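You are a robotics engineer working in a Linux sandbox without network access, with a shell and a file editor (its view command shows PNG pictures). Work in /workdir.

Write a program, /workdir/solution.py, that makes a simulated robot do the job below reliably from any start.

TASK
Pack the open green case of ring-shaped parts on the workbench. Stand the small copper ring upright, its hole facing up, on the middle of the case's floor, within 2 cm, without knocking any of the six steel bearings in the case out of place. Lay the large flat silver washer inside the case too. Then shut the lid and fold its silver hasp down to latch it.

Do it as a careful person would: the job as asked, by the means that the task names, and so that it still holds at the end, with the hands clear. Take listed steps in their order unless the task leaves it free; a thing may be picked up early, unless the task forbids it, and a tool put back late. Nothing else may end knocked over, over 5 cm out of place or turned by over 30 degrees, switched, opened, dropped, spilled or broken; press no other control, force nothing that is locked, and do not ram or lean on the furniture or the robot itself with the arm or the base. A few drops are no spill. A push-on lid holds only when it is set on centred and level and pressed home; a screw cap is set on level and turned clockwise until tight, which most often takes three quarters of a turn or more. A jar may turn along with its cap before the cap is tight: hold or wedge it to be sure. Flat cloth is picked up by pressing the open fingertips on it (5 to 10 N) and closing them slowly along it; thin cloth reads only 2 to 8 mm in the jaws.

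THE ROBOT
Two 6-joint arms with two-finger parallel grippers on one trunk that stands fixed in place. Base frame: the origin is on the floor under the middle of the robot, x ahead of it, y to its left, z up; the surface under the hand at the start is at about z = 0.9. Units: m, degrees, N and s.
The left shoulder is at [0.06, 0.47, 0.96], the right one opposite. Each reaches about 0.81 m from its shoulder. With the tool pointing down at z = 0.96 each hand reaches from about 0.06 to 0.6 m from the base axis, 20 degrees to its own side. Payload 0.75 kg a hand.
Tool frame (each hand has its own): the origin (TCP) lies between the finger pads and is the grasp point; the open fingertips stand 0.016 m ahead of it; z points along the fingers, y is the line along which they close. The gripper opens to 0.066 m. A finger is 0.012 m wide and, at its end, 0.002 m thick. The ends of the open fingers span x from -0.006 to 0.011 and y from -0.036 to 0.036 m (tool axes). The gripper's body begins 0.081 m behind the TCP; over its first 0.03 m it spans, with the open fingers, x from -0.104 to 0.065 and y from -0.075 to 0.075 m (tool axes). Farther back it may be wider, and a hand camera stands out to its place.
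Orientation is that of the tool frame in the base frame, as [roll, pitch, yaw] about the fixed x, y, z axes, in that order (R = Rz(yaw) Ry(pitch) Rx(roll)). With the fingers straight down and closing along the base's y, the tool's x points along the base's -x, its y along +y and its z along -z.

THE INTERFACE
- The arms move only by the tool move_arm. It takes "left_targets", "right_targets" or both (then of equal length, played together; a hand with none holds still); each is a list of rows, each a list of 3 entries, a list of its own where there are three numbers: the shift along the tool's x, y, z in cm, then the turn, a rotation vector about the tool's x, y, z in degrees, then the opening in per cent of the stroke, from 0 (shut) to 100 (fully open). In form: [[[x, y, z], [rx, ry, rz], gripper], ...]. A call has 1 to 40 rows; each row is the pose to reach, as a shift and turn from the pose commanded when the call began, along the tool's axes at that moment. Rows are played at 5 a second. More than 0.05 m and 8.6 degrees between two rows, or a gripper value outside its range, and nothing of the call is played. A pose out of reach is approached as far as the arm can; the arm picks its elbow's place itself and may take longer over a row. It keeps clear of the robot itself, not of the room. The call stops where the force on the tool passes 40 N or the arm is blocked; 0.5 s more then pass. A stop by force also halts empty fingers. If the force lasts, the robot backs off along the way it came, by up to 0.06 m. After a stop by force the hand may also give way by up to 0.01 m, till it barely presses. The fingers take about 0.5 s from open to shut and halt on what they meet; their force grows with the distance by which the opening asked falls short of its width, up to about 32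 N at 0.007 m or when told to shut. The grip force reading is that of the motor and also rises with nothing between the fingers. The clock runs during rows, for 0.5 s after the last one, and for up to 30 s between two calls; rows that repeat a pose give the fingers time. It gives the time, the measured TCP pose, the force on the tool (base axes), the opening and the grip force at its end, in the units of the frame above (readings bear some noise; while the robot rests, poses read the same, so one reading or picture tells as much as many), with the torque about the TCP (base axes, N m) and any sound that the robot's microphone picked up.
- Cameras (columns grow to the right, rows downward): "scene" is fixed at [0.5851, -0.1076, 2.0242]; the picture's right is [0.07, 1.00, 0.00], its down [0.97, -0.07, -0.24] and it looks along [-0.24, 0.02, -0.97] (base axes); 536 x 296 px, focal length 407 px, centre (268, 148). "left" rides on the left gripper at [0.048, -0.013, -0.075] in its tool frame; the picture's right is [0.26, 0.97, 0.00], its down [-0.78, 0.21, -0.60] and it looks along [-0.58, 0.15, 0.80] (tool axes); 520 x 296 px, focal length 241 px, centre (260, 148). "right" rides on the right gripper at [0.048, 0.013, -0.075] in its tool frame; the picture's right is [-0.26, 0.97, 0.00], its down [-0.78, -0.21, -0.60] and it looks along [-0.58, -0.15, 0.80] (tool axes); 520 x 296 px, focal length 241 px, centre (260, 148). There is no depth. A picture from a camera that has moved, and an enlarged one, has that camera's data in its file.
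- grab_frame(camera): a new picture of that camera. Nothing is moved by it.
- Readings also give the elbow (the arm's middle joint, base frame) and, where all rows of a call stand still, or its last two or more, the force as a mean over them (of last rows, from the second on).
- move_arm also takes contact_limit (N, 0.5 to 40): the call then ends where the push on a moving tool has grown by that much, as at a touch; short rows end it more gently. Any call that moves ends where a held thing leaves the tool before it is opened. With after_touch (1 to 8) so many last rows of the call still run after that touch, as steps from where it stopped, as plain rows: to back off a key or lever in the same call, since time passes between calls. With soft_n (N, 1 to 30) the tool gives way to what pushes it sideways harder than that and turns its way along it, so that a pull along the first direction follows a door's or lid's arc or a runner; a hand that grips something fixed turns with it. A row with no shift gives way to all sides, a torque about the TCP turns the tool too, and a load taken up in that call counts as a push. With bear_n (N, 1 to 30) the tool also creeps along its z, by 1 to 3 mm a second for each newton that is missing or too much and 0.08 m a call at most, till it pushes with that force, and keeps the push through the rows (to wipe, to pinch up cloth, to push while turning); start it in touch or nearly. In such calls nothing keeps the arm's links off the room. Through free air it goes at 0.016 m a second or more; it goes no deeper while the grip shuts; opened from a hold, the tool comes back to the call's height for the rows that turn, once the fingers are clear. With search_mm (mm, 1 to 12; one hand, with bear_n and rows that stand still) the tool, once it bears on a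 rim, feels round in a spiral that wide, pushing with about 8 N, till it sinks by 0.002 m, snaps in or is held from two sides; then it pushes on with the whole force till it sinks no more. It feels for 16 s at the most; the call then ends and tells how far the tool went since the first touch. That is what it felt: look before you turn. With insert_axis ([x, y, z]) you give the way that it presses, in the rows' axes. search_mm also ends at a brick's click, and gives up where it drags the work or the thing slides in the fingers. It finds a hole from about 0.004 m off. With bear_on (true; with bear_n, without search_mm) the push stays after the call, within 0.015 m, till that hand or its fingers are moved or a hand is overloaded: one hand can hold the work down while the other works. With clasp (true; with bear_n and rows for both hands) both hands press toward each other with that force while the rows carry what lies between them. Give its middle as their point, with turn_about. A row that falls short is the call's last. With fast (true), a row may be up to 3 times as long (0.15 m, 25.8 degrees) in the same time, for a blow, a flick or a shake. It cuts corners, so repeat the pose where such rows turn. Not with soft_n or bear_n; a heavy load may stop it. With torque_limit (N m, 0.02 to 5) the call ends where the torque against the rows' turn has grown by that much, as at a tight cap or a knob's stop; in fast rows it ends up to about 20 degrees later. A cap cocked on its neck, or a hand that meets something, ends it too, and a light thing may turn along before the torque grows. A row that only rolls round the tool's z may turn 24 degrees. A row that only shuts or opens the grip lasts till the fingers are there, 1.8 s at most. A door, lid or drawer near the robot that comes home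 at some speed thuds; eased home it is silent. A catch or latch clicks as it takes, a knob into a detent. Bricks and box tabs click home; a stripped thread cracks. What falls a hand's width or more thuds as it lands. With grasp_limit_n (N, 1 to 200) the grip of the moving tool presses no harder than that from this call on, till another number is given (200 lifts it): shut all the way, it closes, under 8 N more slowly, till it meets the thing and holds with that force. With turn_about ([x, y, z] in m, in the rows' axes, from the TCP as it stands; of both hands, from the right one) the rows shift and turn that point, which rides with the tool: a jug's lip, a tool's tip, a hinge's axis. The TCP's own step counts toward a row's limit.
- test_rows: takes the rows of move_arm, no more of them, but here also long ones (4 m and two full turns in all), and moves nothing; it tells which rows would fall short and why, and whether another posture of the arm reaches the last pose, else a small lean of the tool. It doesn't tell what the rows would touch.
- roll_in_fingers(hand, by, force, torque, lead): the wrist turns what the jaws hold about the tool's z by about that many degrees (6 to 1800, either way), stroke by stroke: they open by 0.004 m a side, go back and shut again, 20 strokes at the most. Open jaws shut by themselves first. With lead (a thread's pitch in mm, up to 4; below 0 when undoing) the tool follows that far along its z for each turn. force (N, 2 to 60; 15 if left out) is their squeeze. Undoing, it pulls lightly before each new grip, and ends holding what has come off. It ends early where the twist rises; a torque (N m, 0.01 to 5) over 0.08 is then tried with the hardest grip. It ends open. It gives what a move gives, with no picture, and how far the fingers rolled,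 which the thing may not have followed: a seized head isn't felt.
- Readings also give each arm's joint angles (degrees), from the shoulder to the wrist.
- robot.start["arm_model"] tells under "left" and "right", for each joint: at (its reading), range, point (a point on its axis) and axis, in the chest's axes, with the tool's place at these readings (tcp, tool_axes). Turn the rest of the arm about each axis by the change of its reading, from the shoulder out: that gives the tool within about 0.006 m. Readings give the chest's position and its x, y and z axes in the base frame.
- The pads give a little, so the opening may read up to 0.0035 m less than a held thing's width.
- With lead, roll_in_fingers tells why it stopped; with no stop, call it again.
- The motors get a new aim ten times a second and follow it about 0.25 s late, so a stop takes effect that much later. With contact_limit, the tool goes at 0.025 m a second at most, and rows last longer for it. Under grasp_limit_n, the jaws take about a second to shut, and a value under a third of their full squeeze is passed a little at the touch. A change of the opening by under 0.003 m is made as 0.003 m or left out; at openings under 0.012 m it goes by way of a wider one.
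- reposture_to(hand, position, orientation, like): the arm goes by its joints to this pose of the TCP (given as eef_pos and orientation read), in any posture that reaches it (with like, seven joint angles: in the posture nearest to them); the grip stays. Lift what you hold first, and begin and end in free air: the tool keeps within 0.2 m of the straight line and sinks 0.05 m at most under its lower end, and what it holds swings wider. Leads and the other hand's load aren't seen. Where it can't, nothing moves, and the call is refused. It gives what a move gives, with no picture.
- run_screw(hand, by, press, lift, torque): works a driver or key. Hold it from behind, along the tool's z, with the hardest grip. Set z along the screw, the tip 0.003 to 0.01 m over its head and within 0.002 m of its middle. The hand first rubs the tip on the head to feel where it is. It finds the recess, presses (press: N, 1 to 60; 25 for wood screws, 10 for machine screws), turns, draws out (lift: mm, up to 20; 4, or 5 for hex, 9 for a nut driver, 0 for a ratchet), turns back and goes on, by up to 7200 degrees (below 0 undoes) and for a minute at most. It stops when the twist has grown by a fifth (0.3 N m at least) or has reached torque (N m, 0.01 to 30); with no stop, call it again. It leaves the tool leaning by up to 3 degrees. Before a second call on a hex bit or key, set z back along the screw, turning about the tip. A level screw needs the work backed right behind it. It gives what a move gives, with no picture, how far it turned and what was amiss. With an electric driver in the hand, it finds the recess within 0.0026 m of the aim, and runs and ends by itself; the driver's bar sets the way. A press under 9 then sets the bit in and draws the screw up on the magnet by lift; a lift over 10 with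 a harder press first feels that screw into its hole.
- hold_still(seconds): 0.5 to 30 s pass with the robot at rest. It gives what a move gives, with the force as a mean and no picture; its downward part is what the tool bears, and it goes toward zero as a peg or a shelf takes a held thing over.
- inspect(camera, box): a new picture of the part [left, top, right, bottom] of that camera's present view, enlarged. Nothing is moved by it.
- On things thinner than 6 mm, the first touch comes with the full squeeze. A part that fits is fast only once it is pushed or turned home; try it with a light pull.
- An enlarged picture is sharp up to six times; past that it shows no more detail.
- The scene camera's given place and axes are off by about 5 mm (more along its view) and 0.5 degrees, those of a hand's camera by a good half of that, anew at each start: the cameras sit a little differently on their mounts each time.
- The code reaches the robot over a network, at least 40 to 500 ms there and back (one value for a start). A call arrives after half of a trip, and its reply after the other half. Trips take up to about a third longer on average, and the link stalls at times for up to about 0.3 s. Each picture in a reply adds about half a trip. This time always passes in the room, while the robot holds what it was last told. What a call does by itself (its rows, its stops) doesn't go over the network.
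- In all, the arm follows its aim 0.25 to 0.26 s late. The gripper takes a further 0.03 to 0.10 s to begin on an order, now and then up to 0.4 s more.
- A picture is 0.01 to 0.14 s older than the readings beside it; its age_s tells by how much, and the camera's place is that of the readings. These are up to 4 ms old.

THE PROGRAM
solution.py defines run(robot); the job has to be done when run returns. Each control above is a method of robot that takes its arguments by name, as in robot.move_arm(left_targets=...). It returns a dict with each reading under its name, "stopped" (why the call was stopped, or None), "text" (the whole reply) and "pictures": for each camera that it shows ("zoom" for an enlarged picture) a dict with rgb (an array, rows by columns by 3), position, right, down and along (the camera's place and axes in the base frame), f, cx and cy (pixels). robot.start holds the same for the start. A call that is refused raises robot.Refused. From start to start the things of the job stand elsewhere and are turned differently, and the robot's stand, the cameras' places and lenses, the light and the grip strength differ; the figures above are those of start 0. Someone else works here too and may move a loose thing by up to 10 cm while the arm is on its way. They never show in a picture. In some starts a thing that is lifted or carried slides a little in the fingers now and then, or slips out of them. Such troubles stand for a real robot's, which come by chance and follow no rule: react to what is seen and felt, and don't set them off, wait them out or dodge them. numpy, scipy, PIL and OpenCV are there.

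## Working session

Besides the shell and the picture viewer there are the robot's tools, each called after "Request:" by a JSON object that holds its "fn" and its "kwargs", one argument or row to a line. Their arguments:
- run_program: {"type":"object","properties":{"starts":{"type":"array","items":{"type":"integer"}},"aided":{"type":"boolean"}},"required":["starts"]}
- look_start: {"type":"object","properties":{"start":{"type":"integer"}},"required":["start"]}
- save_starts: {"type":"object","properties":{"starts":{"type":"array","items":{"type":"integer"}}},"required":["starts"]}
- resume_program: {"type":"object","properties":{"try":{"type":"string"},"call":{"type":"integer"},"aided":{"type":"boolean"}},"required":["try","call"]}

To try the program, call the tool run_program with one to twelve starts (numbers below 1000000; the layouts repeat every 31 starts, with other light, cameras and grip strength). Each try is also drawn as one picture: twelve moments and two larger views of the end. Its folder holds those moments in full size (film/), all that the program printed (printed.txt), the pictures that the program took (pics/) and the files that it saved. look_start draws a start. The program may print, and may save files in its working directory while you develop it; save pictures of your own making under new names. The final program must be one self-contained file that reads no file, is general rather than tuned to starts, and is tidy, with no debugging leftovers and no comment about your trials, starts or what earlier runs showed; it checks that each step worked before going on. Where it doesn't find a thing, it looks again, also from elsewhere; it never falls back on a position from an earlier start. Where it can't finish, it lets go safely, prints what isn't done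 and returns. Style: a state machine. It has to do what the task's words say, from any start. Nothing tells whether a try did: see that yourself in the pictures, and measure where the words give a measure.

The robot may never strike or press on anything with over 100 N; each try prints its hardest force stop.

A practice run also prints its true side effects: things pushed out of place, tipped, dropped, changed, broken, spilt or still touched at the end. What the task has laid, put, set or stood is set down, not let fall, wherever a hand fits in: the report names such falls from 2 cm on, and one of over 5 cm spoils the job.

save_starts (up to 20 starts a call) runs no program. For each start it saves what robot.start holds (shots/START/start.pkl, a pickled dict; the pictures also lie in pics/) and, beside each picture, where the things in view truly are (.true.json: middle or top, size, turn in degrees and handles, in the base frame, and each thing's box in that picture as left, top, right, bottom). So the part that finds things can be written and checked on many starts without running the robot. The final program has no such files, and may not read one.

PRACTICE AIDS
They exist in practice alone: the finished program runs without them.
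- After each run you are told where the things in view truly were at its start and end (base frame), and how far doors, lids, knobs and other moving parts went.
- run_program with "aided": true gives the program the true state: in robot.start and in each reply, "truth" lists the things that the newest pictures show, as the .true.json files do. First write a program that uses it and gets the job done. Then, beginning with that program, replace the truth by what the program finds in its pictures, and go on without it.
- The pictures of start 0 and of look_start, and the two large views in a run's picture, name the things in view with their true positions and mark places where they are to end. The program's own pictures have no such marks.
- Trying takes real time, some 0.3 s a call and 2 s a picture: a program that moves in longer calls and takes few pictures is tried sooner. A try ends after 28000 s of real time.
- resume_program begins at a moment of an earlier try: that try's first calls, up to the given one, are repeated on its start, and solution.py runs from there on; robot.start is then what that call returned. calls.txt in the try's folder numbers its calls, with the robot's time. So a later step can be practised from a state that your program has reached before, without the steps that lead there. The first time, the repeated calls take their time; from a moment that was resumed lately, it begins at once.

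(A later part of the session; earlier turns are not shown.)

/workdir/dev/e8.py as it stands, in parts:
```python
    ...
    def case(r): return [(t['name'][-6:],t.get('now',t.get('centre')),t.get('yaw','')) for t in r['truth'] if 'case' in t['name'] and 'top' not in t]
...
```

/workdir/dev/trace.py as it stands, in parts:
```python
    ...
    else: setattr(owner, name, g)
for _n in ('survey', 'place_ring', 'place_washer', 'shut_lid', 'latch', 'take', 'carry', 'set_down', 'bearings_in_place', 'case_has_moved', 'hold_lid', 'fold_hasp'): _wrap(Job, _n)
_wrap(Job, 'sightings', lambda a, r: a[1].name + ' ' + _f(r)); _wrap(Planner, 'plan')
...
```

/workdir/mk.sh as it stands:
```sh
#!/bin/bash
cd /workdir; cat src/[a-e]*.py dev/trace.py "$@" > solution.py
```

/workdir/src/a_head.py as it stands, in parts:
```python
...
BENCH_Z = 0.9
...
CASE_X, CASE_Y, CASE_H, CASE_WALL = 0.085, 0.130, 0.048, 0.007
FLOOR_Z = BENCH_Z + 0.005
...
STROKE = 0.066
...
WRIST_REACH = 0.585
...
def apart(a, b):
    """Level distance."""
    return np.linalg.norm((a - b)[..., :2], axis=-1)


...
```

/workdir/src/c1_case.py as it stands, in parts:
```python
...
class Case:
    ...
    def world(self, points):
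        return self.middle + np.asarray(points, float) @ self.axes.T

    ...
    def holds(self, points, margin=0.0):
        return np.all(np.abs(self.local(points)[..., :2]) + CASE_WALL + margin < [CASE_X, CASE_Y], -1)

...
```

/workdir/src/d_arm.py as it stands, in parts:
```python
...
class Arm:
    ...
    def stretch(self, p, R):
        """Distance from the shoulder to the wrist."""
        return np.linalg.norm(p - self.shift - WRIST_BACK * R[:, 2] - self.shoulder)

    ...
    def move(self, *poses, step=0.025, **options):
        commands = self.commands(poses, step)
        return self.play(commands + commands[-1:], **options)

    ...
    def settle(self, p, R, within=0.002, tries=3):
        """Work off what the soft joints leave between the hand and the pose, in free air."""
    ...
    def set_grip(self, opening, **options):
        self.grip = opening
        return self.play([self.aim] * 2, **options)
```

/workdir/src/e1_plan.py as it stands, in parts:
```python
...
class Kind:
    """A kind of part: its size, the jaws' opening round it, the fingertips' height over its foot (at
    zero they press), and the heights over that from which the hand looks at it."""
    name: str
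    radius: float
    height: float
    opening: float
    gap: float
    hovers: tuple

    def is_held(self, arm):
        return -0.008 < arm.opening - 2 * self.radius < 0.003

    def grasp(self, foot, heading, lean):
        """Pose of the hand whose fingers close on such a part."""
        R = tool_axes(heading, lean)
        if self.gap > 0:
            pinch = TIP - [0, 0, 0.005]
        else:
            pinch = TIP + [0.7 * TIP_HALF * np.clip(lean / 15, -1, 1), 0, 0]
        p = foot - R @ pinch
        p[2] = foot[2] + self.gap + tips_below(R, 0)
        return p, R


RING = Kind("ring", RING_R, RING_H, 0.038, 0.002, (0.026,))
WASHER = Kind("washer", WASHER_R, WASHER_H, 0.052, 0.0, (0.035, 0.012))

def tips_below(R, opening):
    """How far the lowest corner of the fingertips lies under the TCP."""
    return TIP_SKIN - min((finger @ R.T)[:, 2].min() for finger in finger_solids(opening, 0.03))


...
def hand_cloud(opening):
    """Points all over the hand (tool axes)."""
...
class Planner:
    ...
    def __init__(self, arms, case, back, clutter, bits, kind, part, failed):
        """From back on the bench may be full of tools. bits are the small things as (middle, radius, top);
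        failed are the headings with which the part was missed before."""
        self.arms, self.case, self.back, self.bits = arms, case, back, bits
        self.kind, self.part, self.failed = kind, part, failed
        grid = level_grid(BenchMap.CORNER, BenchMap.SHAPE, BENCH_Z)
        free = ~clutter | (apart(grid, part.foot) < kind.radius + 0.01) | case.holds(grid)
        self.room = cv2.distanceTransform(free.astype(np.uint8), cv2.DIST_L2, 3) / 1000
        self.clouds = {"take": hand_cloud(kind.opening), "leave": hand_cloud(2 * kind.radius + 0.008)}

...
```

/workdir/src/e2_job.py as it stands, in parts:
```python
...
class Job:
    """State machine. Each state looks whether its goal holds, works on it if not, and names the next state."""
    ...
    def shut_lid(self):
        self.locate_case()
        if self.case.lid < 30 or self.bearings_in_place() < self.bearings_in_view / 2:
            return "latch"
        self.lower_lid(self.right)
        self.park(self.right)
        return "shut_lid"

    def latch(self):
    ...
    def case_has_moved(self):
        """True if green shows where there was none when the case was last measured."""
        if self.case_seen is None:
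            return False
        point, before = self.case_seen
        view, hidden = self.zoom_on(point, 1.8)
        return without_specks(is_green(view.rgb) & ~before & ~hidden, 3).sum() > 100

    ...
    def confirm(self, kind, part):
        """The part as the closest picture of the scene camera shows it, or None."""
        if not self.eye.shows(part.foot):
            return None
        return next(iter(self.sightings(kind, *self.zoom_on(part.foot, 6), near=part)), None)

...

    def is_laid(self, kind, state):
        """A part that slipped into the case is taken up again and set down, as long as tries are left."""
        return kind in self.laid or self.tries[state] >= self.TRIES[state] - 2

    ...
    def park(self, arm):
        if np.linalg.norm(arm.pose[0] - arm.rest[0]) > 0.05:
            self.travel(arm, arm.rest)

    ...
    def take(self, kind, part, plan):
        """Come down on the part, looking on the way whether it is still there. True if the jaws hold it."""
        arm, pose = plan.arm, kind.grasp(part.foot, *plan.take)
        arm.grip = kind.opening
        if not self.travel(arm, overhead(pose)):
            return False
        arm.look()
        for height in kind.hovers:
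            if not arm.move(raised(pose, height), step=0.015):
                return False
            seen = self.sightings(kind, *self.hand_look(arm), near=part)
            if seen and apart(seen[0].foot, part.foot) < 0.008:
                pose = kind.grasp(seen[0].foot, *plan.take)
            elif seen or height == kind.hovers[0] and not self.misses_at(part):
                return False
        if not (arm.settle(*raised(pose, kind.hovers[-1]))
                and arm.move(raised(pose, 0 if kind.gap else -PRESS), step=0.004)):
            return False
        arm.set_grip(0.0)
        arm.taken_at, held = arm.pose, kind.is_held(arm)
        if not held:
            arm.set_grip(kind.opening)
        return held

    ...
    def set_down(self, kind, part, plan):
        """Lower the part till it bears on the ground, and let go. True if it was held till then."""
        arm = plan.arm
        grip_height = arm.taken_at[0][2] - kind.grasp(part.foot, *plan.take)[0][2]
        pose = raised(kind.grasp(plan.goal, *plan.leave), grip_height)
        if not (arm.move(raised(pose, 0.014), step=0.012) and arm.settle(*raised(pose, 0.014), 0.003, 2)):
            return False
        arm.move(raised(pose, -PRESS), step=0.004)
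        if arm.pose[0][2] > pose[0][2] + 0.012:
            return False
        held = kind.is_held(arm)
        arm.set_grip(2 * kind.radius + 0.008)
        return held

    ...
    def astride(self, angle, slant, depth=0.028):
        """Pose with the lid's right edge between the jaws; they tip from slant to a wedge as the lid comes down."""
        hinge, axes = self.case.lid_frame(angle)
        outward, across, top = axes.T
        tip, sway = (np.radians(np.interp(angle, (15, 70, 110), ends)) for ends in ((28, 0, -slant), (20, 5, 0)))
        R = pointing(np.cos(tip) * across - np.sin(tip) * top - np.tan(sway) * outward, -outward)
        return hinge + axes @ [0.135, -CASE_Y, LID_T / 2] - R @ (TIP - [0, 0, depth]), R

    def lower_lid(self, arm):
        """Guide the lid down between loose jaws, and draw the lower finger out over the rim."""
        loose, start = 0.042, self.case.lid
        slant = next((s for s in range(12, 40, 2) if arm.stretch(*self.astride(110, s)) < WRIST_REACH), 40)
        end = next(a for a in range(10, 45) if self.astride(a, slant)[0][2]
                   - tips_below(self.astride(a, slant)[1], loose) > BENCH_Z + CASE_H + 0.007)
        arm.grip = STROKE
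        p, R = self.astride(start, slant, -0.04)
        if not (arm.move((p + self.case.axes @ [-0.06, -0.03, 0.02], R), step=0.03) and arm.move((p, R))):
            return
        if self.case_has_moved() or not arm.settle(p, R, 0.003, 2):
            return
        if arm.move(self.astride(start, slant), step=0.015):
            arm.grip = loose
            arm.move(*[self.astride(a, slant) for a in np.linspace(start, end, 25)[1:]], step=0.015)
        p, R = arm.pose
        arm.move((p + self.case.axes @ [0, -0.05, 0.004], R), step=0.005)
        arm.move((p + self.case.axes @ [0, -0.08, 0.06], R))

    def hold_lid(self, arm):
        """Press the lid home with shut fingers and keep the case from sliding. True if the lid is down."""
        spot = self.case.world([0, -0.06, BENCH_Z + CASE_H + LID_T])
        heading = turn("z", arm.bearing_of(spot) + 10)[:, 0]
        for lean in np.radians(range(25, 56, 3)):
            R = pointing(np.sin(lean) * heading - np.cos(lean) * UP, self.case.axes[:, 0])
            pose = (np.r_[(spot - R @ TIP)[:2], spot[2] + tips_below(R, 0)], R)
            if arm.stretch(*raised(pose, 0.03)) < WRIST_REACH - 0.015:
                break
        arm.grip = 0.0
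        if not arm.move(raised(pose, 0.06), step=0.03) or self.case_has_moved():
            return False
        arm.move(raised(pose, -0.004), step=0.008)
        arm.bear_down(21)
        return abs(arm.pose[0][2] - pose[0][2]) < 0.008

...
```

```bash
cd /workdir && awk '/^7[5-9] |^8[0-2] |^9[0-9] |^10[0-9] |^11[0-2] |truth (7[5-9]|8[0-9]|9[0-9]|10[0-9]|11[0-2]) /' runs/032_start167/trace.txt | cut -c1-200; cat v.py
```

```text
   = truth 75 fender washer ([444, 94, 964], '', 7)
75 t106 move l True to [450.   99.4 986. ] err [-1.   0.4 -3.9] 0.4 F [-16.1  12.7  -5.5] open 32.1
75 t106 carry True
   = truth 76 fender washer ([442, 94, 914], '', 7)
76 t108 move l True to [450.   99.4 936.1] err [-3.  -0.5 -4. ] 0.6 F [ 1.6 -1.8  5.7] open 32.1
   = truth 77 fender washer ([444, 94, 916], '', 7)
77 t109 move l True to [450.   99.4 936.1] err [-1.3 -0.4 -2.8] 0.4 F [-14.4  10.8  -3. ] open 32.1
   = truth 78 fender washer ([446, 93, 906], '', 0)
78 t111 move l True to [450.   99.4 916.1] err [ 0.6 -1.8  6.6] 0.7 F [ 7.2 -4.5 17.7] open 32.1
   = truth 79 copper ferrule ([451, 53, 913], '', 0)
   = truth 79 fender washer ([445, 93, 906], '', 0)
   = truth 79 bearing case ([449, 50, 924], '', 0)
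79 t112 set_grip open 43.9
79 t112 set_down True
80 t114 move l True to [452.7  97.8 986. ] err [ 1.3  0.6 -5. ] 0.3 F [ 0.9 -1.5 -8.1] open 44.1
   = truth 81 copper ferrule ([405, 0, 913], '', 0)
81 t119 move l True to [ 210.1  470.  1160. ] err [ 0.7  0.3 -1.4] 0.2 F [ 2.2 -1.3 -7.1] open 44.1
81 t119 place_washer place_washer
82 t119 find_case Case([452.4  47.5] -0.6 108.8)
90 t119 sightings ring []
91 t124 move l True to [ 382.3   97.5 1070. ] err [-0.1 -1.1 -1.8] 0.2 F [-10.7  14.5  -9. ] open 65.9
92 t124 look left True [ 6.3 -3.4  0.2] [ 3.1 -3.9  1.9] mount True
92 t124 sightings ring []
93 t127 move l True to [ 290.    0. 1070.] err [-0.6  4.1 -4.7] 0.3 F [-10.8  24.4 -12.4] open 65.9
94 t127 look left True [ 5.9 -4.7 -3. ] [ 3.1 -4.3  3. ] mount True
94 t127 sightings ring [Part([408.   -3.6 905. ] None 0.62)]
95 t131 move l True to [ 210.1  470.  1160. ] err [ 0.7 -0.1 -1.8] 0.4 F [ 2.1 -1.3 -7.2] open 65.9
95 t131 place_washer place_ring
96 t131 find_case Case([452.3  47.6] -0.4 108.6)
97 t131 sightings ring [Part([407.3  -2.7 905. ] None 0.49)]
97 t131 plan Plan(20.2 left [ 0 25] [330  25] [452.3  47.6 452.3  47.6 905. ])
98 t136 move l True to [405.6  -2.7 986. ] err [ 0.6 -1.3 -2.5] 0.4 F [-13.7  21.4  -6.2] open 38.0
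99 t136 look left False [ 4.8 -7.5  2.2] [ 2.5 -4.3  1.6] mount True
100 t138 move l True to [405.6  -2.7 952.9] err [ 0.7  0.2 -4. ] 0.6 F [ 0.8 -3.9  5.4] open 38.0
101 t138 look left False [ 5.  -8.4  2.4] [ 2.5 -4.3  1. ] mount True
101 t138 sightings ring [Part([408.   -4.3 905. ] None 1.40)]
102 t139 move l True to [406.3  -4.3 952.9] err [-0.1 -0.2 -1.8] 0.3 F [-10.8  19.9  -4.8] open 38.0
103 t141 move l True to [406.3  -4.3 926.9] err [-0.6 -0.7 -0.8] 0.1 F [ 2.2 -2.7  5. ] open 38.0
   = truth 104 copper ferrule ([405, 1, 913], '', 0)
104 t142 set_grip open 17.7
104 t142 take True
   = truth 105 copper ferrule ([404, -2, 969], '', 0)
105 t144 move l True to [405.7  -4.8 986. ] err [-0.5 -2.  -4.3] 0.3 F [-9.2 16.2 -5.4] open 17.7
   = truth 106 copper ferrule ([450, 52, 973], '', 1)
106 t146 move l True to [450.8  48.4 986. ] err [ 0.2 -0.8 -0.1] 0.1 F [-12.6  14.4  -5.4] open 17.7
107 t146 case_has_moved False
108 t146 look left False [ 3.3 -8.1 -2.3] [ 3.4 -2.8  0.5] mount True
   = truth 109 copper ferrule ([450, 53, 969], '', 1)
109 t148 move l True to [450.8  48.4 986. ] err [-0.4  0.  -3.4] 0.4 F [-4.7  4.7  0.1] open 17.7
109 t148 carry True
   = truth 110 copper ferrule ([450, 53, 927], '', 1)
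110 t149 move l True to [450.8  48.4 939.8] err [0.1 0.1 0.4] 0.1 F [ 1.3 -1.3  5.4] open 17.7
   = truth 111 copper ferrule ([452, 53, 913], '', 2)
111 t151 move l True to [450.8  48.4 919.8] err [ 2.  -0.4  6.6] 0.8 F [-8.5  8.2  5.6] open 17.7
   = truth 112 copper ferrule ([452, 53, 913], '', 0)
112 t152 set_grip open 27.6
112 t152 set_down True
import sys,pickle,numpy as np,cv2
from PIL import Image
# v.py run cols scale idx...   (indices into log.pkl; a:b ranges)
run,cols,sc=sys.argv[1],int(sys.argv[2]),float(sys.argv[3]); log=pickle.load(open(run+'/log.pkl','rb'))
idx=[]
for a in sys.argv[4:]:
    idx+=list(range(*map(int,a.split(':')))) if ':' in a else [int(a)]
ims=[]
for i in idx:
    if i>=len(log): continue
    for c,p in log[i][2].get('pictures',{}).items():
        b=np.zeros((296,536,3),np.uint8); a=p['rgb']; b[:a.shape[0],:a.shape[1]]=a[:296,:536]
        b=cv2.resize(b,None,fx=sc,fy=sc,interpolation=cv2.INTER_AREA); cv2.putText(b,f'{i} {c}',(5,15),0,0.5,(255,255,0),1); ims.append(b)
while len(ims)%cols: ims.append(np.zeros_like(ims[0]))
Image.fromarray(np.vstack([np.hstack(ims[i:i+cols]) for i in range(0,len(ims),cols)])).save('my/a.png')
```

```bash
cd /workdir && cat > t_ev.py <<'E'
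import sys,glob,pickle,re,numpy as np
np.set_printoptions(precision=0,suppress=True,linewidth=200)
for run in sorted(sum([glob.glob('runs/%s*'%a) for a in sys.argv[1:]],[])):
    try: log=pickle.load(open(run+'/log.pkl','rb'))
    except Exception: continue
    last={}; slip=-9; held={}; out=[]
    for i,(n,k,r) in enumerate(log):
        if 'left the tool' in r.get('text',''):
            for nm in held: held[nm]=i
        for t in r.get('truth',[]):
            if t['name'] in('copper ferrule','fender washer'):
                c=np.array(t['centre'])*1000; nm=t['name'][:6]
                if nm in last:
                    j,c0=last[nm]
                    if np.linalg.norm((c-c0)[:2])>12 and c0[2]<915 and c[2]<915:
                        lifted=any(0.006<l[2].get(s+'_opening',1)<0.037 and l[2].get(s+'_grasp_force',0)>8 and np.linalg.norm(np.array(l[2][s+'_eef_pos'])[:2]*1000-c0[:2])<40 for l in log[j:i+1] for s in('left','right') if s+'_opening' in l[2])
                        if not lifted: out.append('%s calls %d-%d %s->%s'%(nm,j,i,c0[:2],c[:2]))
                last[nm]=(i,c)
    if out: print(run[5:],len(log),out)
E
python t_ev.py 02 03
```

```text
022_start45 178 ['copper calls 34-35 [ 314. -258.]->[ 290. -319.]']
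022_start62 97 ['fender calls 88-89 [450. 100.]->[462.  98.]']
022_start76 149 ['fender calls 60-61 [349. 347.]->[311. 348.]']
022_start80 128 ['fender calls 119-120 [450. 153.]->[462. 152.]']
023_start107 110 ['copper calls 23-24 [ 314. -258.]->[ 317. -323.]', 'fender calls 101-102 [450.  99.]->[462.  96.]']
023_start138 97 ['fender calls 88-89 [446. 102.]->[458. 101.]']
023_start45 119 ['copper calls 28-29 [ 314. -258.]->[ 314. -355.]']
023_start76 115 ['copper calls 106-107 [450.  58.]->[462.  56.]', 'fender calls 106-107 [453. 101.]->[467.  99.]']
024_start19 156 ['fender calls 147-148 [446. 151.]->[458. 150.]']
024_start20 107 ['copper calls 22-23 [ 345. -286.]->[ 394. -354.]']
024_start21 111 ['copper calls 24-25 [ 463. -200.]->[ 464. -142.]']
024_start25 124 ['fender calls 43-44 [313. 307.]->[370. 320.]', 'fender calls 115-116 [452.  95.]->[465.  92.]']
024_start26 96 ['fender calls 87-88 [450. 101.]->[463.  99.]']
024_start27 114 ['fender calls 45-46 [444. 294.]->[456. 236.]', 'fender calls 46-47 [456. 236.]->[460. 221.]']
024_start29 153 ['fender calls 86-108 [434. 275.]->[505. 278.]', 'fender calls 144-145 [450. 149.]->[464. 147.]']
031_start156 123 ['copper calls 24-25 [ 508. -214.]->[ 512. -273.]']
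031_start159 154 ['copper calls 24-25 [ 460. -138.]->[ 498. -186.]']
031_start161 120 ['copper calls 25-26 [ 347. -271.]->[ 404. -281.]', 'copper calls 26-27 [ 404. -281.]->[ 429. -285.]']
031_start164 135 ['copper calls 61-62 [452.  51.]->[431.   3.]']
031_start185 166 ['fender calls 47-48 [427. 386.]->[347. 397.]', 'fender calls 130-131 [458.  97.]->[469.  92.]']
032_start167 159 ['copper calls 80-81 [451.  53.]->[405.   0.]']
032_start169 109 ['copper calls 23-24 [ 314. -258.]->[ 294. -356.]']
032_start170 110 ['fender calls 45-46 [463. 364.]->[484. 305.]', 'fender calls 46-47 [484. 305.]->[490. 288.]']
032_start171 172 ['copper calls 57-58 [289. -47.]->[290. -60.]', 'copper calls 58-59 [290. -60.]->[292. -98.]']
032_start172 118 ['copper calls 21-22 [ 511. -350.]->[ 487. -410.]', 'copper calls 22-23 [ 487. -410.]->[ 480. -428.]']
032_start173 135 ['copper calls 25-26 [ 508. -147.]->[556. -84.]']
032_start176 122 ['copper calls 24-25 [ 463. -200.]->[ 506. -171.]']
032_start185 123 ['copper calls 25-26 [ 293. -181.]->[ 297. -259.]']
```

```bash
cd /workdir && ls dev && tail -n 30 dev/lidonly.py && for f in dev/*.py; do echo "== $f"; wc -l $f; done
```

```text
base.py
e1.py
e2.py
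e3.py
e4.py
e5.py
e6.py
e7.py
e8.py
e9.py
h1.py
h2.py
kin.py
lidonly.py
reg.py
trace.py
Job.place_ring = lambda job: 'shut_lid'
== dev/base.py
53 dev/base.py
== dev/e1.py
20 dev/e1.py
== dev/e2.py
15 dev/e2.py
== dev/e3.py
21 dev/e3.py
== dev/e4.py
25 dev/e4.py
== dev/e5.py
44 dev/e5.py
== dev/e6.py
57 dev/e6.py
== dev/e7.py
16 dev/e7.py
== dev/e8.py
12 dev/e8.py
== dev/e9.py
14 dev/e9.py
== dev/h1.py
24 dev/h1.py
== dev/h2.py
30 dev/h2.py
== dev/kin.py
18 dev/kin.py
== dev/lidonly.py
1 dev/lidonly.py
== dev/reg.py
101 dev/reg.py
== dev/trace.py
55 dev/trace.py
```

```bash
cd /workdir && python - <<'E'
p='src/e1_plan.py'; s=open(p).read()
def rep(a,b):
    global s
    assert s.count(a)==1,(a,s.count(a)); s=s.replace(a,b)
rep('''    """A kind of part: its size, the jaws' opening round it, the fingertips' height over its foot (at
    zero they press), and the heights over that from which the hand looks at it."""
    name: str
    radius: float
    height: float
    opening: float
    gap: float
    hovers: tuple

''','''    """A kind of part: its size, the fingertips' height over its foot (at zero they press), and the
    heights over that from which the hand looks at it."""
    name: str
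    radius: float
    height: float
    gap: float
    hovers: tuple

    def opening(self, tight):
        """The jaws' opening round the part: tight to let go of it, and to take it from among the bearings."""
        return 2 * self.radius + (0.009 if tight else 0.017)

''')
rep('RING_H, 0.038, 0.002,','RING_H, 0.002,'); rep('WASHER_H, 0.052, 0.0,','WASHER_H, 0.0,')
rep('''{"take": hand_cloud(kind.opening), "leave": hand_cloud(2 * kind.radius + 0.008)}''',
    '''{"take": hand_cloud(kind.opening(case.holds(part.foot))), "leave": hand_cloud(kind.opening(True))}''')
open(p,'w').write(s)
p='src/e2_job.py'; s=open(p).read()
rep('''        arm.grip = kind.opening
''','''        arm.grip = opening = kind.opening(self.case.holds(part.foot))
''')
rep("arm.set_grip(kind.opening)","arm.set_grip(opening)")
rep("arm.set_grip(2 * kind.radius + 0.008)","arm.set_grip(kind.opening(True))")
rep('''        self.lower_lid(self.right)
        self.park(self.right)
        return "shut_lid"
''','''        packed = self.parts_in_place()
        slant = self.reach_lid(self.right)
        disturbed = self.tries["shut_lid"] == 1 and self.parts_in_place() < packed
        if slant is not None and not disturbed:
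            self.lower_lid(self.right, slant)
        self.park(self.right)
        return "place_ring" if disturbed else "shut_lid"
''')
rep('''    def is_laid(self, kind, state):''','''    def parts_in_place(self):
        """How many of the parts the scene camera shows where they were last seen."""
        seen = [(part, self.confirm(kind, part)) for kind, part in self.parts.items()]
        return sum(now is not None and apart(now.foot, was.foot) < 0.008 for was, now in seen)

    def is_laid(self, kind, state):''')
a=s.index("    def lower_lid(self, arm):"); b=s.index("    def hold_lid(self, arm):")
s=s[:a]+'''    def reach_lid(self, arm):
        """Bring the open jaws beside the lid's edge. Gives the slant that the reach calls for, or None."""
        slant = next((s for s in range(12, 40, 2) if arm.stretch(*self.astride(110, s)) < WRIST_REACH), 40)
        arm.grip = STROKE
        p, R = self.astride(self.case.lid, slant, -0.04)
        there = (arm.move((p + self.case.axes @ [-0.06, -0.03, 0.02], R), step=0.03) and arm.move((p, R))
                 and not self.case_has_moved() and arm.settle(p, R, 0.003, 2))
        return slant if there else None

    def lower_lid(self, arm, slant):
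        """Guide the lid down between loose jaws, and draw the lower finger out over the rim."""
        loose, start = 0.042, self.case.lid
        end = next(a for a in range(10, 45) if self.astride(a, slant)[0][2]
                   - tips_below(self.astride(a, slant)[1], loose) > BENCH_Z + CASE_H + 0.007)
        if arm.move(self.astride(start, slant), step=0.015):
            arm.grip = loose
            arm.move(*[self.astride(a, slant) for a in np.linspace(start, end, 25)[1:]], step=0.015)
        p, R = arm.pose
        arm.move((p + self.case.axes @ [0, -0.05, 0.004], R), step=0.005)
        arm.move((p + self.case.axes @ [0, -0.08, 0.06], R))

'''+s[b:]
open(p,'w').write(s)
p='dev/trace.py'; s=open(p).read()
rep("'bearings_in_place',","'bearings_in_place', 'parts_in_place',")
open(p,'w').write(s)
E
cat > dev/offring.py <<'E'
_transfer = Job.transfer
_n = {}
def _t(job, kind, goal):
    if kind not in _n:
        spots = {RING: [(-0.043, -0.05), (0.03, 0.045), (-0.045, 0.03), (0.0, -0.09), (-0.012, -0.068), (0.055, -0.03)], WASHER: [(0, 0.045)]}[kind]
        k = int(job.eye.pos[0] * 1e4) % len(spots)
        if kind is WASHER:
            _n[kind] = 1; _transfer(job, kind, goal); job.laid.discard(kind); return
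        if job.case.holds(goal): goal = job.case.world([*spots[k], FLOOR_Z])
        _transfer(job, kind, goal)
        if job.case.holds(job.parts[kind].foot): _n[kind] = 1
    else: _transfer(job, kind, goal)
Job.transfer = _t
E
./mk.sh dev/offring.py; grep -n "def park" -A4 src/e2_job.py
```

```text
275:    def park(self, arm):
276-        if np.linalg.norm(arm.pose[0] - arm.rest[0]) > 0.05:
277-            self.travel(arm, arm.rest)
278-
279-    def let_go(self):
```

Request:
{"fn": "run_program", "kwargs": {
  "starts": [1,3,12,13,14,20],
  "aided": true
}}

```text
start 1: the program ran to its end; ended at 270 s after 150 calls; force stops 0; side effects: none; picture: runs/033_start1/film.png
truly, at the start (base frame, m): bearing case top [0.45, -0.05, 0.905], turned -90.0 degrees; ball bearing middle [0.41, -0.05, 0.908], turned -87.0 degrees; ball bearing middle [0.485, -0.05, 0.908], turned -95.0 degrees; fender washer middle [0.538, 0.236, 0.901], turned -120.0 degrees; bearing case lid middle [0.57, -0.051, 1.027], turned to 110.0 degrees (shut 0.0, open 110.0); bearing case hasp middle [0.606, -0.05, 1.125], turned to 80.0 degrees (shut 0.0, open 80.0); brass knob middle [0.4, -0.38, 0.913], turned 0.0 degrees; started nail middle [0.62, -0.45, 0.975], slid to 0.0 (shut 0.0, open 0.025); bar clamp middle [0.6, 0.659, 0.912], turned 0.0 degrees; moisture meter middle [0.569, 0.368, 0.913], turned 100.0 degrees; moisture meter switch middle [0.577, 0.321, 0.93], slid to -0.0 (shut 0.0, open 0.012); bar clamp jaw middle [0.555, 0.656, 0.912], slid to -0.0 (shut 0.0, open 0.16); shelf beam middle [0.62, -0.37, 0.93], turned 90.0 degrees; bar clamp pad middle [0.547, 0.69, 0.912], slid to 0.0 (shut 0.0, open 0.024); ball bearing middle [0.41, -0.13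, 0.908], turned -95.0 degrees; cordless driver chuck middle [0.63, 0.176, 1.094], turned to -0.0 degrees (shut 0.0, open 360.0)
truly, at the end (base frame, m): bearing case lid middle [0.455, -0.046, 0.954], turned to -0.0 degrees (shut 0.0, open 110.0); bearing case hasp middle [0.365, -0.044, 0.94], turned to 2.5 degrees (shut 0.0, open 80.0); brass knob middle [0.4, -0.38, 0.913], turned 0.0 degrees; bar clamp middle [0.6, 0.659, 0.912], turned 0.0 degrees
truly, parts that move: bearing case lid turns from 0 (shut) to 110 (open) degrees: 110 at the start, -0 to 110 on the way, -0 at the end; bearing case hasp turns from 0 (shut) to 80 (open) degrees: 80 at the start, 2.5 to 80 on the way, 2.5 at the end; started nail slides from 0 (shut) to 25 (open) mm: 0 at the start, 0 to 0 on the way, 0 at the end; moisture meter switch slides from 0 (shut) to 12 (open) mm: -0 at the start, -0 to -0 on the way, -0 at the end; bar clamp jaw slides from 0 (shut) to 160 (open) mm: -0 at the start, -0 to -0 on the way, -0 at the end; bar clamp pad slides from 0 (shut) to 24 (open) mm: 0 at the start, 0 to 0 on the way, 0 at the end; cordless driver chuck turns from 0 (shut) to 360 (open) degrees: -0 at the start, -0 to -0 on the way, -0 at the end; old nail slides from 0 (shut) to 25 (open) mm: 16 at the start, 16 to 16 on the way, 16 at the end
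Done: the ring and the washer are in the case, the lid is shut and the hasp is latched.

start 3: the program ran to its end; ended at 238 s after 156 calls; force stops 0; side effects: none; picture: runs/033_start3/film.png
truly, at the start (base frame, m): copper ferrule middle [0.465, -0.08, 0.908], turned 126.0 degrees; bearing case top [0.45, 0.1, 0.905], turned -90.0 degrees; ball bearing middle [0.41, 0.1, 0.908], turned -87.0 degrees; ball bearing middle [0.485, 0.1, 0.908], turned -95.0 degrees; fender washer middle [0.373, 0.439, 0.901], turned 110.0 degrees; bearing case lid middle [0.57, 0.099, 1.027], turned to 110.0 degrees (shut 0.0, open 110.0); bearing case hasp middle [0.606, 0.1, 1.125], turned to 80.0 degrees (shut 0.0, open 80.0); brass knob middle [0.4, -0.23, 0.913], turned 0.0 degrees; moisture meter switch middle [0.577, 0.471, 0.93], slid to -0.0 (shut 0.0, open 0.012); cordless driver chuck middle [0.63, 0.326, 1.094], turned to -0.0 degrees (shut 0.0, open 360.0); moisture meter middle [0.569, 0.518, 0.913], turned 100.0 degrees; ball bearing middle [0.41, 0.18, 0.908], turned -93.0 degrees; walnut serving board middle [0.63, -0.51, 0.91], turned 90.0 degrees; ball bearing middle [0.485, 0.18, 0.908], turned -95.0 degrees; cordless driver trigger middle [0.684, 0.316, 1.051], slid to -0.0 (shut 0.0, open 0.008); cordless driver direction switch middle [0.691, 0.319, 1.07], slid to 0.0 (shut 0.0, open 0.008)
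truly, at the end (base frame, m): bearing case lid middle [0.456, 0.1, 0.954], turned to -0.0 degrees (shut 0.0, open 110.0); bearing case hasp middle [0.367, 0.101, 0.94], turned to -0.0 degrees (shut 0.0, open 80.0); brass knob middle [0.4, -0.23, 0.913], turned 0.0 degrees; cordless driver chuck middle [0.63, 0.326, 1.094], turned to -0.0 degrees (shut 0.0, open 360.0)
truly, parts that move: bearing case lid turns from 0 (shut) to 110 (open) degrees: 110 at the start, -0 to 110 on the way, -0 at the end; bearing case hasp turns from 0 (shut) to 80 (open) degrees: 80 at the start, -0 to 80 on the way, -0 at the end; moisture meter switch slides from 0 (shut) to 12 (open) mm: -0 at the start, -0 to -0 on the way, -0 at the end; cordless driver chuck turns from 0 (shut) to 360 (open) degrees: -0 at the start, -0 to -0 on the way, -0 at the end; cordless driver trigger slides from 0 (shut) to 8 (open) mm: -0 at the start, -0 to -0 on the way, -0 at the end; cordless driver direction switch slides from 0 (shut) to 8 (open) mm: 0 at the start, 0 to 0 on the way, 0 at the end; started nail slides from 0 (shut) to 25 (open) mm: 0 at the start, 0 to 0 on the way, 0 at the end; old nail slides from 0 (shut) to 25 (open) mm: 16 at the start, 16 to 16 on the way, 16 at the end
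Done: the ring and the washer are in the case, the lid is shut and the hasp is latched.

start 12: the program ran to its end; ended at 282 s after 190 calls; force stops 0; side effects: none; picture: runs/033_start12/film.png
truly, at the start (base frame, m): bearing case top [0.45, 0.05, 0.905], turned -90.0 degrees; ball bearing middle [0.41, 0.05, 0.908], turned -87.0 degrees; ball bearing middle [0.485, 0.05, 0.908], turned -95.0 degrees; fender washer middle [0.562, 0.309, 0.901], turned 20.0 degrees; bearing case lid middle [0.57, 0.049, 1.027], turned to 110.0 degrees (shut 0.0, open 110.0); bearing case hasp middle [0.606, 0.05, 1.125], turned to 80.0 degrees (shut 0.0, open 80.0); brass knob middle [0.4, -0.28, 0.913], turned 0.0 degrees; moisture meter switch middle [0.577, 0.421, 0.93], slid to -0.0 (shut 0.0, open 0.012); moisture meter middle [0.569, 0.468, 0.913], turned 100.0 degrees; started nail middle [0.62, -0.35, 0.975], slid to 0.0 (shut 0.0, open 0.025); cordless driver chuck middle [0.63, 0.276, 1.094], turned to -0.0 degrees (shut 0.0, open 360.0); walnut serving board middle [0.63, -0.56, 0.91], turned 90.0 degrees; bar clamp middle [0.6, 0.759, 0.912], turned 0.0 degrees; ball bearing middle [0.41, 0.13, 0.908], turned -93.0 degrees; shelf beam middle [0.62, -0.27, 0.93], turned 90.0 degrees
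truly, at the end (base frame, m): bearing case lid middle [0.447, 0.05, 0.954], turned to -0.0 degrees (shut 0.0, open 110.0); bearing case hasp middle [0.358, 0.051, 0.94], turned to 1.2 degrees (shut 0.0, open 80.0); brass knob middle [0.4, -0.28, 0.913], turned 0.0 degrees; moisture meter switch middle [0.577, 0.421, 0.93], slid to -0.0 (shut 0.0, open 0.012); moisture meter middle [0.569, 0.468, 0.913], turned 100.0 degrees
truly, parts that move: bearing case lid turns from 0 (shut) to 110 (open) degrees: 110 at the start, -0 to 110 on the way, -0 at the end; bearing case hasp turns from 0 (shut) to 80 (open) degrees: 80 at the start, 1.2 to 80 on the way, 1.2 at the end; moisture meter switch slides from 0 (shut) to 12 (open) mm: -0 at the start, -0 to -0 on the way, -0 at the end; started nail slides from 0 (shut) to 25 (open) mm: 0 at the start, 0 to 0 on the way, 0 at the end; cordless driver chuck turns from 0 (shut) to 360 (open) degrees: -0 at the start, -0 to -0 on the way, -0 at the end; old nail slides from 0 (shut) to 25 (open) mm: 16 at the start, 16 to 16 on the way, 16 at the end; battery pack release lever turns from 0 (shut) to 45 (open) degrees: -0 at the start, -0 to -0 on the way, -0 at the end
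Done: the ring and the washer are in the case, the lid is shut and the hasp is latched.

start 13: the program ran to its end; ended at 201 s after 140 calls; force stops 0; side effects: none; picture: runs/033_start13/film.png
truly, at the start (base frame, m): copper ferrule middle [0.349, -0.275, 0.908], turned 7.0 degrees; bearing case top [0.45, 0.05, 0.905], turned -90.0 degrees; ball bearing middle [0.41, 0.05, 0.908], turned -87.0 degrees; ball bearing middle [0.485, 0.05, 0.908], turned -95.0 degrees; fender washer middle [0.485, 0.322, 0.901], turned 90.0 degrees; bearing case lid middle [0.57, 0.049, 1.027], turned to 110.0 degrees (shut 0.0, open 110.0); bearing case hasp middle [0.606, 0.05, 1.125], turned to 80.0 degrees (shut 0.0, open 80.0); brass knob middle [0.4, -0.28, 0.913], turned 0.0 degrees; moisture meter switch middle [0.577, 0.421, 0.93], slid to -0.0 (shut 0.0, open 0.012); moisture meter middle [0.569, 0.468, 0.913], turned 100.0 degrees; started nail middle [0.62, -0.35, 0.975], slid to 0.0 (shut 0.0, open 0.025); cordless driver chuck middle [0.63, 0.276, 1.094], turned to -0.0 degrees (shut 0.0, open 360.0); walnut serving board middle [0.63, -0.56, 0.91], turned 90.0 degrees; south top bench drawer middle [0.479, -0.435, 0.77], slid to -0.0 (shut 0.0, open 0.38); bar clamp middle [0.6, 0.759, 0.912], turned 0.0 degrees; ball bearing middle [0.41, 0.13, 0.908], turned -93.0 degrees
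truly, at the end (base frame, m): bearing case lid middle [0.449, 0.051, 0.954], turned to -0.0 degrees (shut 0.0, open 110.0); bearing case hasp middle [0.361, 0.051, 0.94], turned to -0.0 degrees (shut 0.0, open 80.0); brass knob middle [0.4, -0.28, 0.913], turned 0.0 degrees; moisture meter switch middle [0.577, 0.421, 0.93], slid to -0.0 (shut 0.0, open 0.012); moisture meter middle [0.569, 0.468, 0.913], turned 100.0 degrees
truly, parts that move: bearing case lid turns from 0 (shut) to 110 (open) degrees: 110 at the start, -0 to 110 on the way, -0 at the end; bearing case hasp turns from 0 (shut) to 80 (open) degrees: 80 at the start, -0 to 80 on the way, -0 at the end; moisture meter switch slides from 0 (shut) to 12 (open) mm: -0 at the start, -0 to -0 on the way, -0 at the end; started nail slides from 0 (shut) to 25 (open) mm: 0 at the start, 0 to 0 on the way, 0 at the end; cordless driver chuck turns from 0 (shut) to 360 (open) degrees: -0 at the start, -0 to -0 on the way, -0 at the end; south top bench drawer slides from 0 (shut) to 380 (open) mm: -0 at the start, -0 to -0 on the way, -0 at the end; centre top bench drawer slides from 0 (shut) to 380 (open) mm: 0 at the start, 0 to 0 on the way, 0 at the end; south middle bench drawer slides from 0 (shut) to 380 (open) mm: 0 at the start, 0 to 0 on the way, 0 at the end
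Done: the ring and the washer are in the case, the lid is shut and the hasp is latched.

start 14: the program ran to its end; ended at 238 s after 157 calls; force stops 0; side effects: none; picture: runs/033_start14/film.png
truly, at the start (base frame, m): bearing case top [0.45, 0.05, 0.905], turned -90.0 degrees; ball bearing middle [0.41, 0.05, 0.908], turned -87.0 degrees; ball bearing middle [0.485, 0.05, 0.908], turned -95.0 degrees; fender washer middle [0.349, 0.347, 0.901], turned 177.0 degrees; bearing case lid middle [0.57, 0.049, 1.027], turned to 110.0 degrees (shut 0.0, open 110.0); bearing case hasp middle [0.606, 0.05, 1.125], turned to 80.0 degrees (shut 0.0, open 80.0); brass knob middle [0.4, -0.28, 0.913], turned 0.0 degrees; moisture meter switch middle [0.577, 0.421, 0.93], slid to -0.0 (shut 0.0, open 0.012); moisture meter middle [0.569, 0.468, 0.913], turned 100.0 degrees; started nail middle [0.62, -0.35, 0.975], slid to 0.0 (shut 0.0, open 0.025); cordless driver chuck middle [0.63, 0.276, 1.094], turned to -0.0 degrees (shut 0.0, open 360.0); walnut serving board middle [0.63, -0.56, 0.91], turned 90.0 degrees; bar clamp middle [0.6, 0.759, 0.912], turned 0.0 degrees; ball bearing middle [0.41, 0.13, 0.908], turned -93.0 degrees; shelf beam middle [0.62, -0.27, 0.93], turned 90.0 degrees
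truly, at the end (base frame, m): bearing case lid middle [0.446, 0.049, 0.954], turned to -0.0 degrees (shut 0.0, open 110.0); bearing case hasp middle [0.358, 0.05, 0.94], turned to -0.0 degrees (shut 0.0, open 80.0); brass knob middle [0.4, -0.28, 0.913], turned 0.0 degrees; moisture meter middle [0.569, 0.468, 0.913], turned 100.0 degrees; moisture meter switch middle [0.577, 0.421, 0.93], slid to -0.0 (shut 0.0, open 0.012)
truly, parts that move: bearing case lid turns from 0 (shut) to 110 (open) degrees: 110 at the start, -0 to 110 on the way, -0 at the end; bearing case hasp turns from 0 (shut) to 80 (open) degrees: 80 at the start, -0 to 80 on the way, -0 at the end; moisture meter switch slides from 0 (shut) to 12 (open) mm: -0 at the start, -0 to -0 on the way, -0 at the end; started nail slides from 0 (shut) to 25 (open) mm: 0 at the start, 0 to 0 on the way, 0 at the end; cordless driver chuck turns from 0 (shut) to 360 (open) degrees: -0 at the start, -0 to -0 on the way, -0 at the end; centre top bench drawer slides from 0 (shut) to 380 (open) mm: 0 at the start, 0 to 0 on the way, 0 at the end; cordless driver trigger slides from 0 (shut) to 8 (open) mm: -0 at the start, -0 to -0 on the way, -0 at the end; cordless driver direction switch slides from 0 (shut) to 8 (open) mm: 0 at the start, 0 to 0 on the way, 0 at the end
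Done: the ring and the washer are in the case, the lid is shut and the hasp is latched.

start 20: the program ran to its end; ended at 196 s after 135 calls; force stops 0; side effects: none; picture: runs/033_start20/film.png
truly, at the start (base frame, m): copper ferrule middle [0.345, -0.286, 0.908], turned 99.0 degrees; bearing case top [0.45, 0.05, 0.905], turned -90.0 degrees; ball bearing middle [0.41, 0.05, 0.908], turned -87.0 degrees; ball bearing middle [0.485, 0.05, 0.908], turned -95.0 degrees; fender washer middle [0.42, 0.219, 0.901], turned 22.0 degrees; bearing case lid middle [0.57, 0.049, 1.027], turned to 110.0 degrees (shut 0.0, open 110.0); bearing case hasp middle [0.606, 0.05, 1.125], turned to 80.0 degrees (shut 0.0, open 80.0); brass knob middle [0.4, -0.28, 0.913], turned 0.0 degrees; moisture meter switch middle [0.577, 0.421, 0.93], slid to -0.0 (shut 0.0, open 0.012); moisture meter middle [0.569, 0.468, 0.913], turned 100.0 degrees; started nail middle [0.62, -0.35, 0.975], slid to 0.0 (shut 0.0, open 0.025); cordless driver chuck middle [0.63, 0.276, 1.094], turned to -0.0 degrees (shut 0.0, open 360.0); walnut serving board middle [0.63, -0.56, 0.91], turned 90.0 degrees; south top bench drawer middle [0.479, -0.435, 0.77], slid to -0.0 (shut 0.0, open 0.38); bar clamp middle [0.6, 0.759, 0.912], turned 0.0 degrees; ball bearing middle [0.41, 0.13, 0.908], turned -93.0 degrees
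truly, at the end (base frame, m): bearing case lid middle [0.45, 0.05, 0.954], turned to -0.0 degrees (shut 0.0, open 110.0); bearing case hasp middle [0.362, 0.05, 0.94], turned to -0.0 degrees (shut 0.0, open 80.0); brass knob middle [0.4, -0.28, 0.913], turned 0.0 degrees
truly, parts that move: bearing case lid turns from 0 (shut) to 110 (open) degrees: 110 at the start, -0 to 110 on the way, -0 at the end; bearing case hasp turns from 0 (shut) to 80 (open) degrees: 80 at the start, -0 to 80 on the way, -0 at the end; moisture meter switch slides from 0 (shut) to 12 (open) mm: -0 at the start, -0 to -0 on the way, -0 at the end; started nail slides from 0 (shut) to 25 (open) mm: 0 at the start, 0 to 0 on the way, 0 at the end; cordless driver chuck turns from 0 (shut) to 360 (open) degrees: -0 at the start, -0 to -0 on the way, -0 at the end; south top bench drawer slides from 0 (shut) to 380 (open) mm: -0 at the start, -0 to -0 on the way, -0 at the end; centre top bench drawer slides from 0 (shut) to 380 (open) mm: 0 at the start, 0 to 0 on the way, 0 at the end; old nail slides from 0 (shut) to 25 (open) mm: 16 at the start, 16 to 16 on the way, 16 at the end
Done: the ring and the washer are in the case, the lid is shut and the hasp is latched.
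```

```bash
cd /workdir && python sm.py 033; python t_lat.py 033; grep -H "plan \|take \|parts_in_place" runs/033*/trace.txt | cut -c10-170
```

```text
033_start1 t270 plans 4 slip 0 miss 0 stops 0 nolook 5 moved 0 lid 1 strokes 2 R 0,1 z913 t0 W -6,42 z906 t0 bear 2 case [ 5.  5. -1.] hasp 2.5 | ok
033_start12 t282 plans 7 slip 3 miss 1 stops 0 nolook 2 moved 0 lid 1 strokes 1 R 6,0 z913 t0 W 0,47 z906 t180 bear 1 case [-2.  1.  0.] hasp 1.2 | ok
033_start13 t201 plans 4 slip 0 miss 0 stops 0 nolook 9 moved 0 lid 1 strokes 1 R 0,0 z913 t0 W -3,45 z906 t0 bear 2 case [0. 2. 1.] hasp -0.0 | ok
033_start14 t238 plans 5 slip 0 miss 0 stops 0 nolook 7 moved 0 lid 1 strokes 1 R 4,3 z913 t0 W -4,-43 z906 t0 bear 1 case [-3.  0.  0.] hasp -0.0 | ok
033_start20 t196 plans 4 slip 0 miss 0 stops 0 nolook 8 moved 0 lid 1 strokes 1 R 2,-1 z913 t0 W 0,49 z906 t0 bear 1 case [1. 0. 0.] hasp -0.0 | ok
033_start3 t238 plans 5 slip 0 miss 0 stops 0 nolook 8 moved 0 lid 1 strokes 1 R 0,0 z913 t0 W -3,48 z906 t0 bear 1 case [7. 1. 0.] hasp -0.0 | ok
033_start1 shut[1. 1.] True[3. 3.] True[5. 4.] H18.8/21.3 [5. 4.] True[6. 4.] True[6. 4.] H1.74/2.5 [6. 4.] end[6. 4.] ['[0.5, -0.5, 22.8]']
033_start12 shut[-3.  0.] True[-3.  0.] True[-2.  0.] H0.24/1.2 [-2.  0.] end[-2.  0.] ['[9.5, 11.8, 20.2]']
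033_start13 shut[-2. -1.] True[-2.  0.] True[0. 1.] H1.66/-0.0 [0. 1.] end[0. 1.] ['[6.6, 7.7, 26.7]']
033_start14 shut[-3. -2.] True[-3. -2.] True[-3. -2.] H-1.1/-0.0 [-3. -2.] end[-3. -1.] ['[11.8, 10.8, 21.6]']
033_start20 shut[-1. -2.] True[ 0. -1.] True[1. 0.] H-0.2/-0.0 [1. 0.] end[1. 0.] ['[8.5, 6.9, 26.4]']
033_start3 shut[ 4. -3.] True[ 5. -1.] True[ 6. -1.] H-0.7/-0.0 [ 6. -1.] end[7. 0.] ['[5.5, 6.8, 24.2]']
start1/trace.txt:21 t24 plan Plan(7.4 right [225 -25] [165 -25] [ 450.4 -202.9  438.1 -140.9  905. ])
start1/trace.txt:28 t39 take True
start1/trace.txt:41 t67 plan Plan(1.7 right [15 18] [15 18] [449.9 -73.2 449.9 -73.2 905. ])
start1/trace.txt:49 t81 take True
start1/trace.txt:63 t99 plan Plan(8.1 left [180 -25] [ 90 -25] [449.3  56.5 447.8 -25.5 905. ])
start1/trace.txt:71 t117 take True
start1/trace.txt:84 t145 plan Plan(3.1 right [90 30] [90 30] [445.  -25.2 445.  -25.2 905. ])
start1/trace.txt:94 t160 take True
start1/trace.txt:113 t178 parts_in_place 2
start1/trace.txt:118 t189 parts_in_place 2
start12/trace.txt:22 t22 plan Plan(6.9 right [45 25] [ 0 25] [368.8 -17.1 410.9  -7.4 905. ])
start12/trace.txt:28 t33 take True
start12/trace.txt:40 t51 plan Plan(7.3 left [255  25] [345  25] [454.3  42.3 454.3  42.3 905. ])
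start12/trace.txt:47 t63 take True
start12/trace.txt:62 t84 plan Plan(13.9 left [180 -25] [ 90 -25] [455.  173.1 451.8  91.1 905. ])
start12/trace.txt:71 t101 take True
start12/trace.txt:86 t118 plan Plan(0.8 left [300  10] [270  10] [454.9 173.1 451.8  91.2 905. ])
start12/trace.txt:90 t129 take False
start12/trace.txt:101 t134 plan Plan(0.8 left [330  10] [270  10] [455.  173.1 451.8  91.2 905. ])
start12/trace.txt:109 t150 take True
start12/trace.txt:114 t156 plan Plan(0.8 left [330  10] [270  10] [454.9 173.2 451.8  91.2 905. ])
start12/trace.txt:125 t171 take True
start12/trace.txt:130 t177 plan Plan(0.8 left [330  10] [270  10] [455.  173.1 451.9  91.2 905. ])
start12/trace.txt:139 t189 take True
start12/trace.txt:159 t208 parts_in_place 2
start12/trace.txt:165 t220 parts_in_place 2
start13/trace.txt:22 t20 plan Plan(4.5 right [30 18] [90 18] [459.2 -75.8 459.  -35.8 905. ])
start13/trace.txt:28 t29 take True
start13/trace.txt:40 t47 plan Plan(7.2 left [285  35] [285  35] [458.6  54.3 458.6  54.3 905. ])
start13/trace.txt:49 t61 take True
start13/trace.txt:63 t77 plan Plan(0.9 left [300  18] [270  18] [458.  184.3 454.4 102.2 905. ])
start13/trace.txt:72 t90 take True
start13/trace.txt:84 t107 plan Plan(0.9 left [315  10] [270  10] [452.7 102.4 452.7 102.4 905. ])
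start13/trace.txt:92 t117 take True
start13/trace.txt:111 t134 parts_in_place 2
start13/trace.txt:116 t142 parts_in_place 2
start14/trace.txt:21 t21 plan Plan(0.2 right [45 10] [60 10] [300. -20. 300. -20. 900.])
start14/trace.txt:29 t33 take True
start14/trace.txt:40 t50 plan Plan(3.2 left [300  18] [300  18] [361.6  64.8 476.8  89.  905. ])
start14/trace.txt:47 t62 take True
start14/trace.txt:59 t79 plan Plan(4.5 left [300  18] [345  18] [446.5  44.  446.5  44.  905. ])
start14/trace.txt:65 t89 take True
start14/trace.txt:79 t108 plan Plan(2.4 left [330  30] [270  30] [361.1  14.7 442.   -3.9 905. ])
start14/trace.txt:88 t120 take True
start14/trace.txt:101 t140 plan Plan(3.3 left [270  30] [270  30] [439.5  -3.8 439.5  -3.8 905. ])
start14/trace.txt:109 t151 take True
start14/trace.txt:128 t168 parts_in_place 2
start14/trace.txt:133 t178 parts_in_place 2
start20/trace.txt:20 t19 plan Plan(4.1 right [30 18] [90 18] [441.6 -81.3 441.7 -41.3 905. ])
start20/trace.txt:26 t28 take True
start20/trace.txt:38 t45 plan Plan(6.6 left [285  35] [285  35] [442.   48.7 442.   48.7 905. ])
start20/trace.txt:45 t56 take True
start20/trace.txt:59 t73 plan Plan(0.7 left [285  10] [270  10] [442.4 178.7 440.2  96.7 905. ])
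start20/trace.txt:67 t84 take True
start20/trace.txt:79 t101 plan Plan(0.9 left [315  10] [270  10] [440.2  96.7 440.2  96.7 905. ])
start20/trace.txt:87 t111 take True
start20/trace.txt:106 t129 parts_in_place 2
start20/trace.txt:111 t138 parts_in_place 2
start3/trace.txt:22 t21 plan Plan(0.7 right [45 18] [60 18] [300. -60. 300. -60. 900.])
start3/trace.txt:29 t33 take True
start3/trace.txt:40 t48 plan Plan(4.3 left [345  35] [ 0 35] [368.2  46.5 508.   67.8 905. ])
start3/trace.txt:47 t60 take True
start3/trace.txt:60 t79 plan Plan(6.3 left [180 -25] [195 -25] [452.8  97.4 452.8  97.4 905. ])
start3/trace.txt:66 t92 take True
start3/trace.txt:80 t112 plan Plan(0.3 left [0 0] [270   0] [451.6 227.3 450.4 145.3 905. ])
start3/trace.txt:89 t124 take True
start3/trace.txt:101 t143 plan Plan(0.5 left [270  10] [270  10] [450.1 145.3 450.1 145.3 905. ])
start3/trace.txt:109 t154 take True
start3/trace.txt:128 t170 parts_in_place 2
start3/trace.txt:133 t179 parts_in_place 2
```

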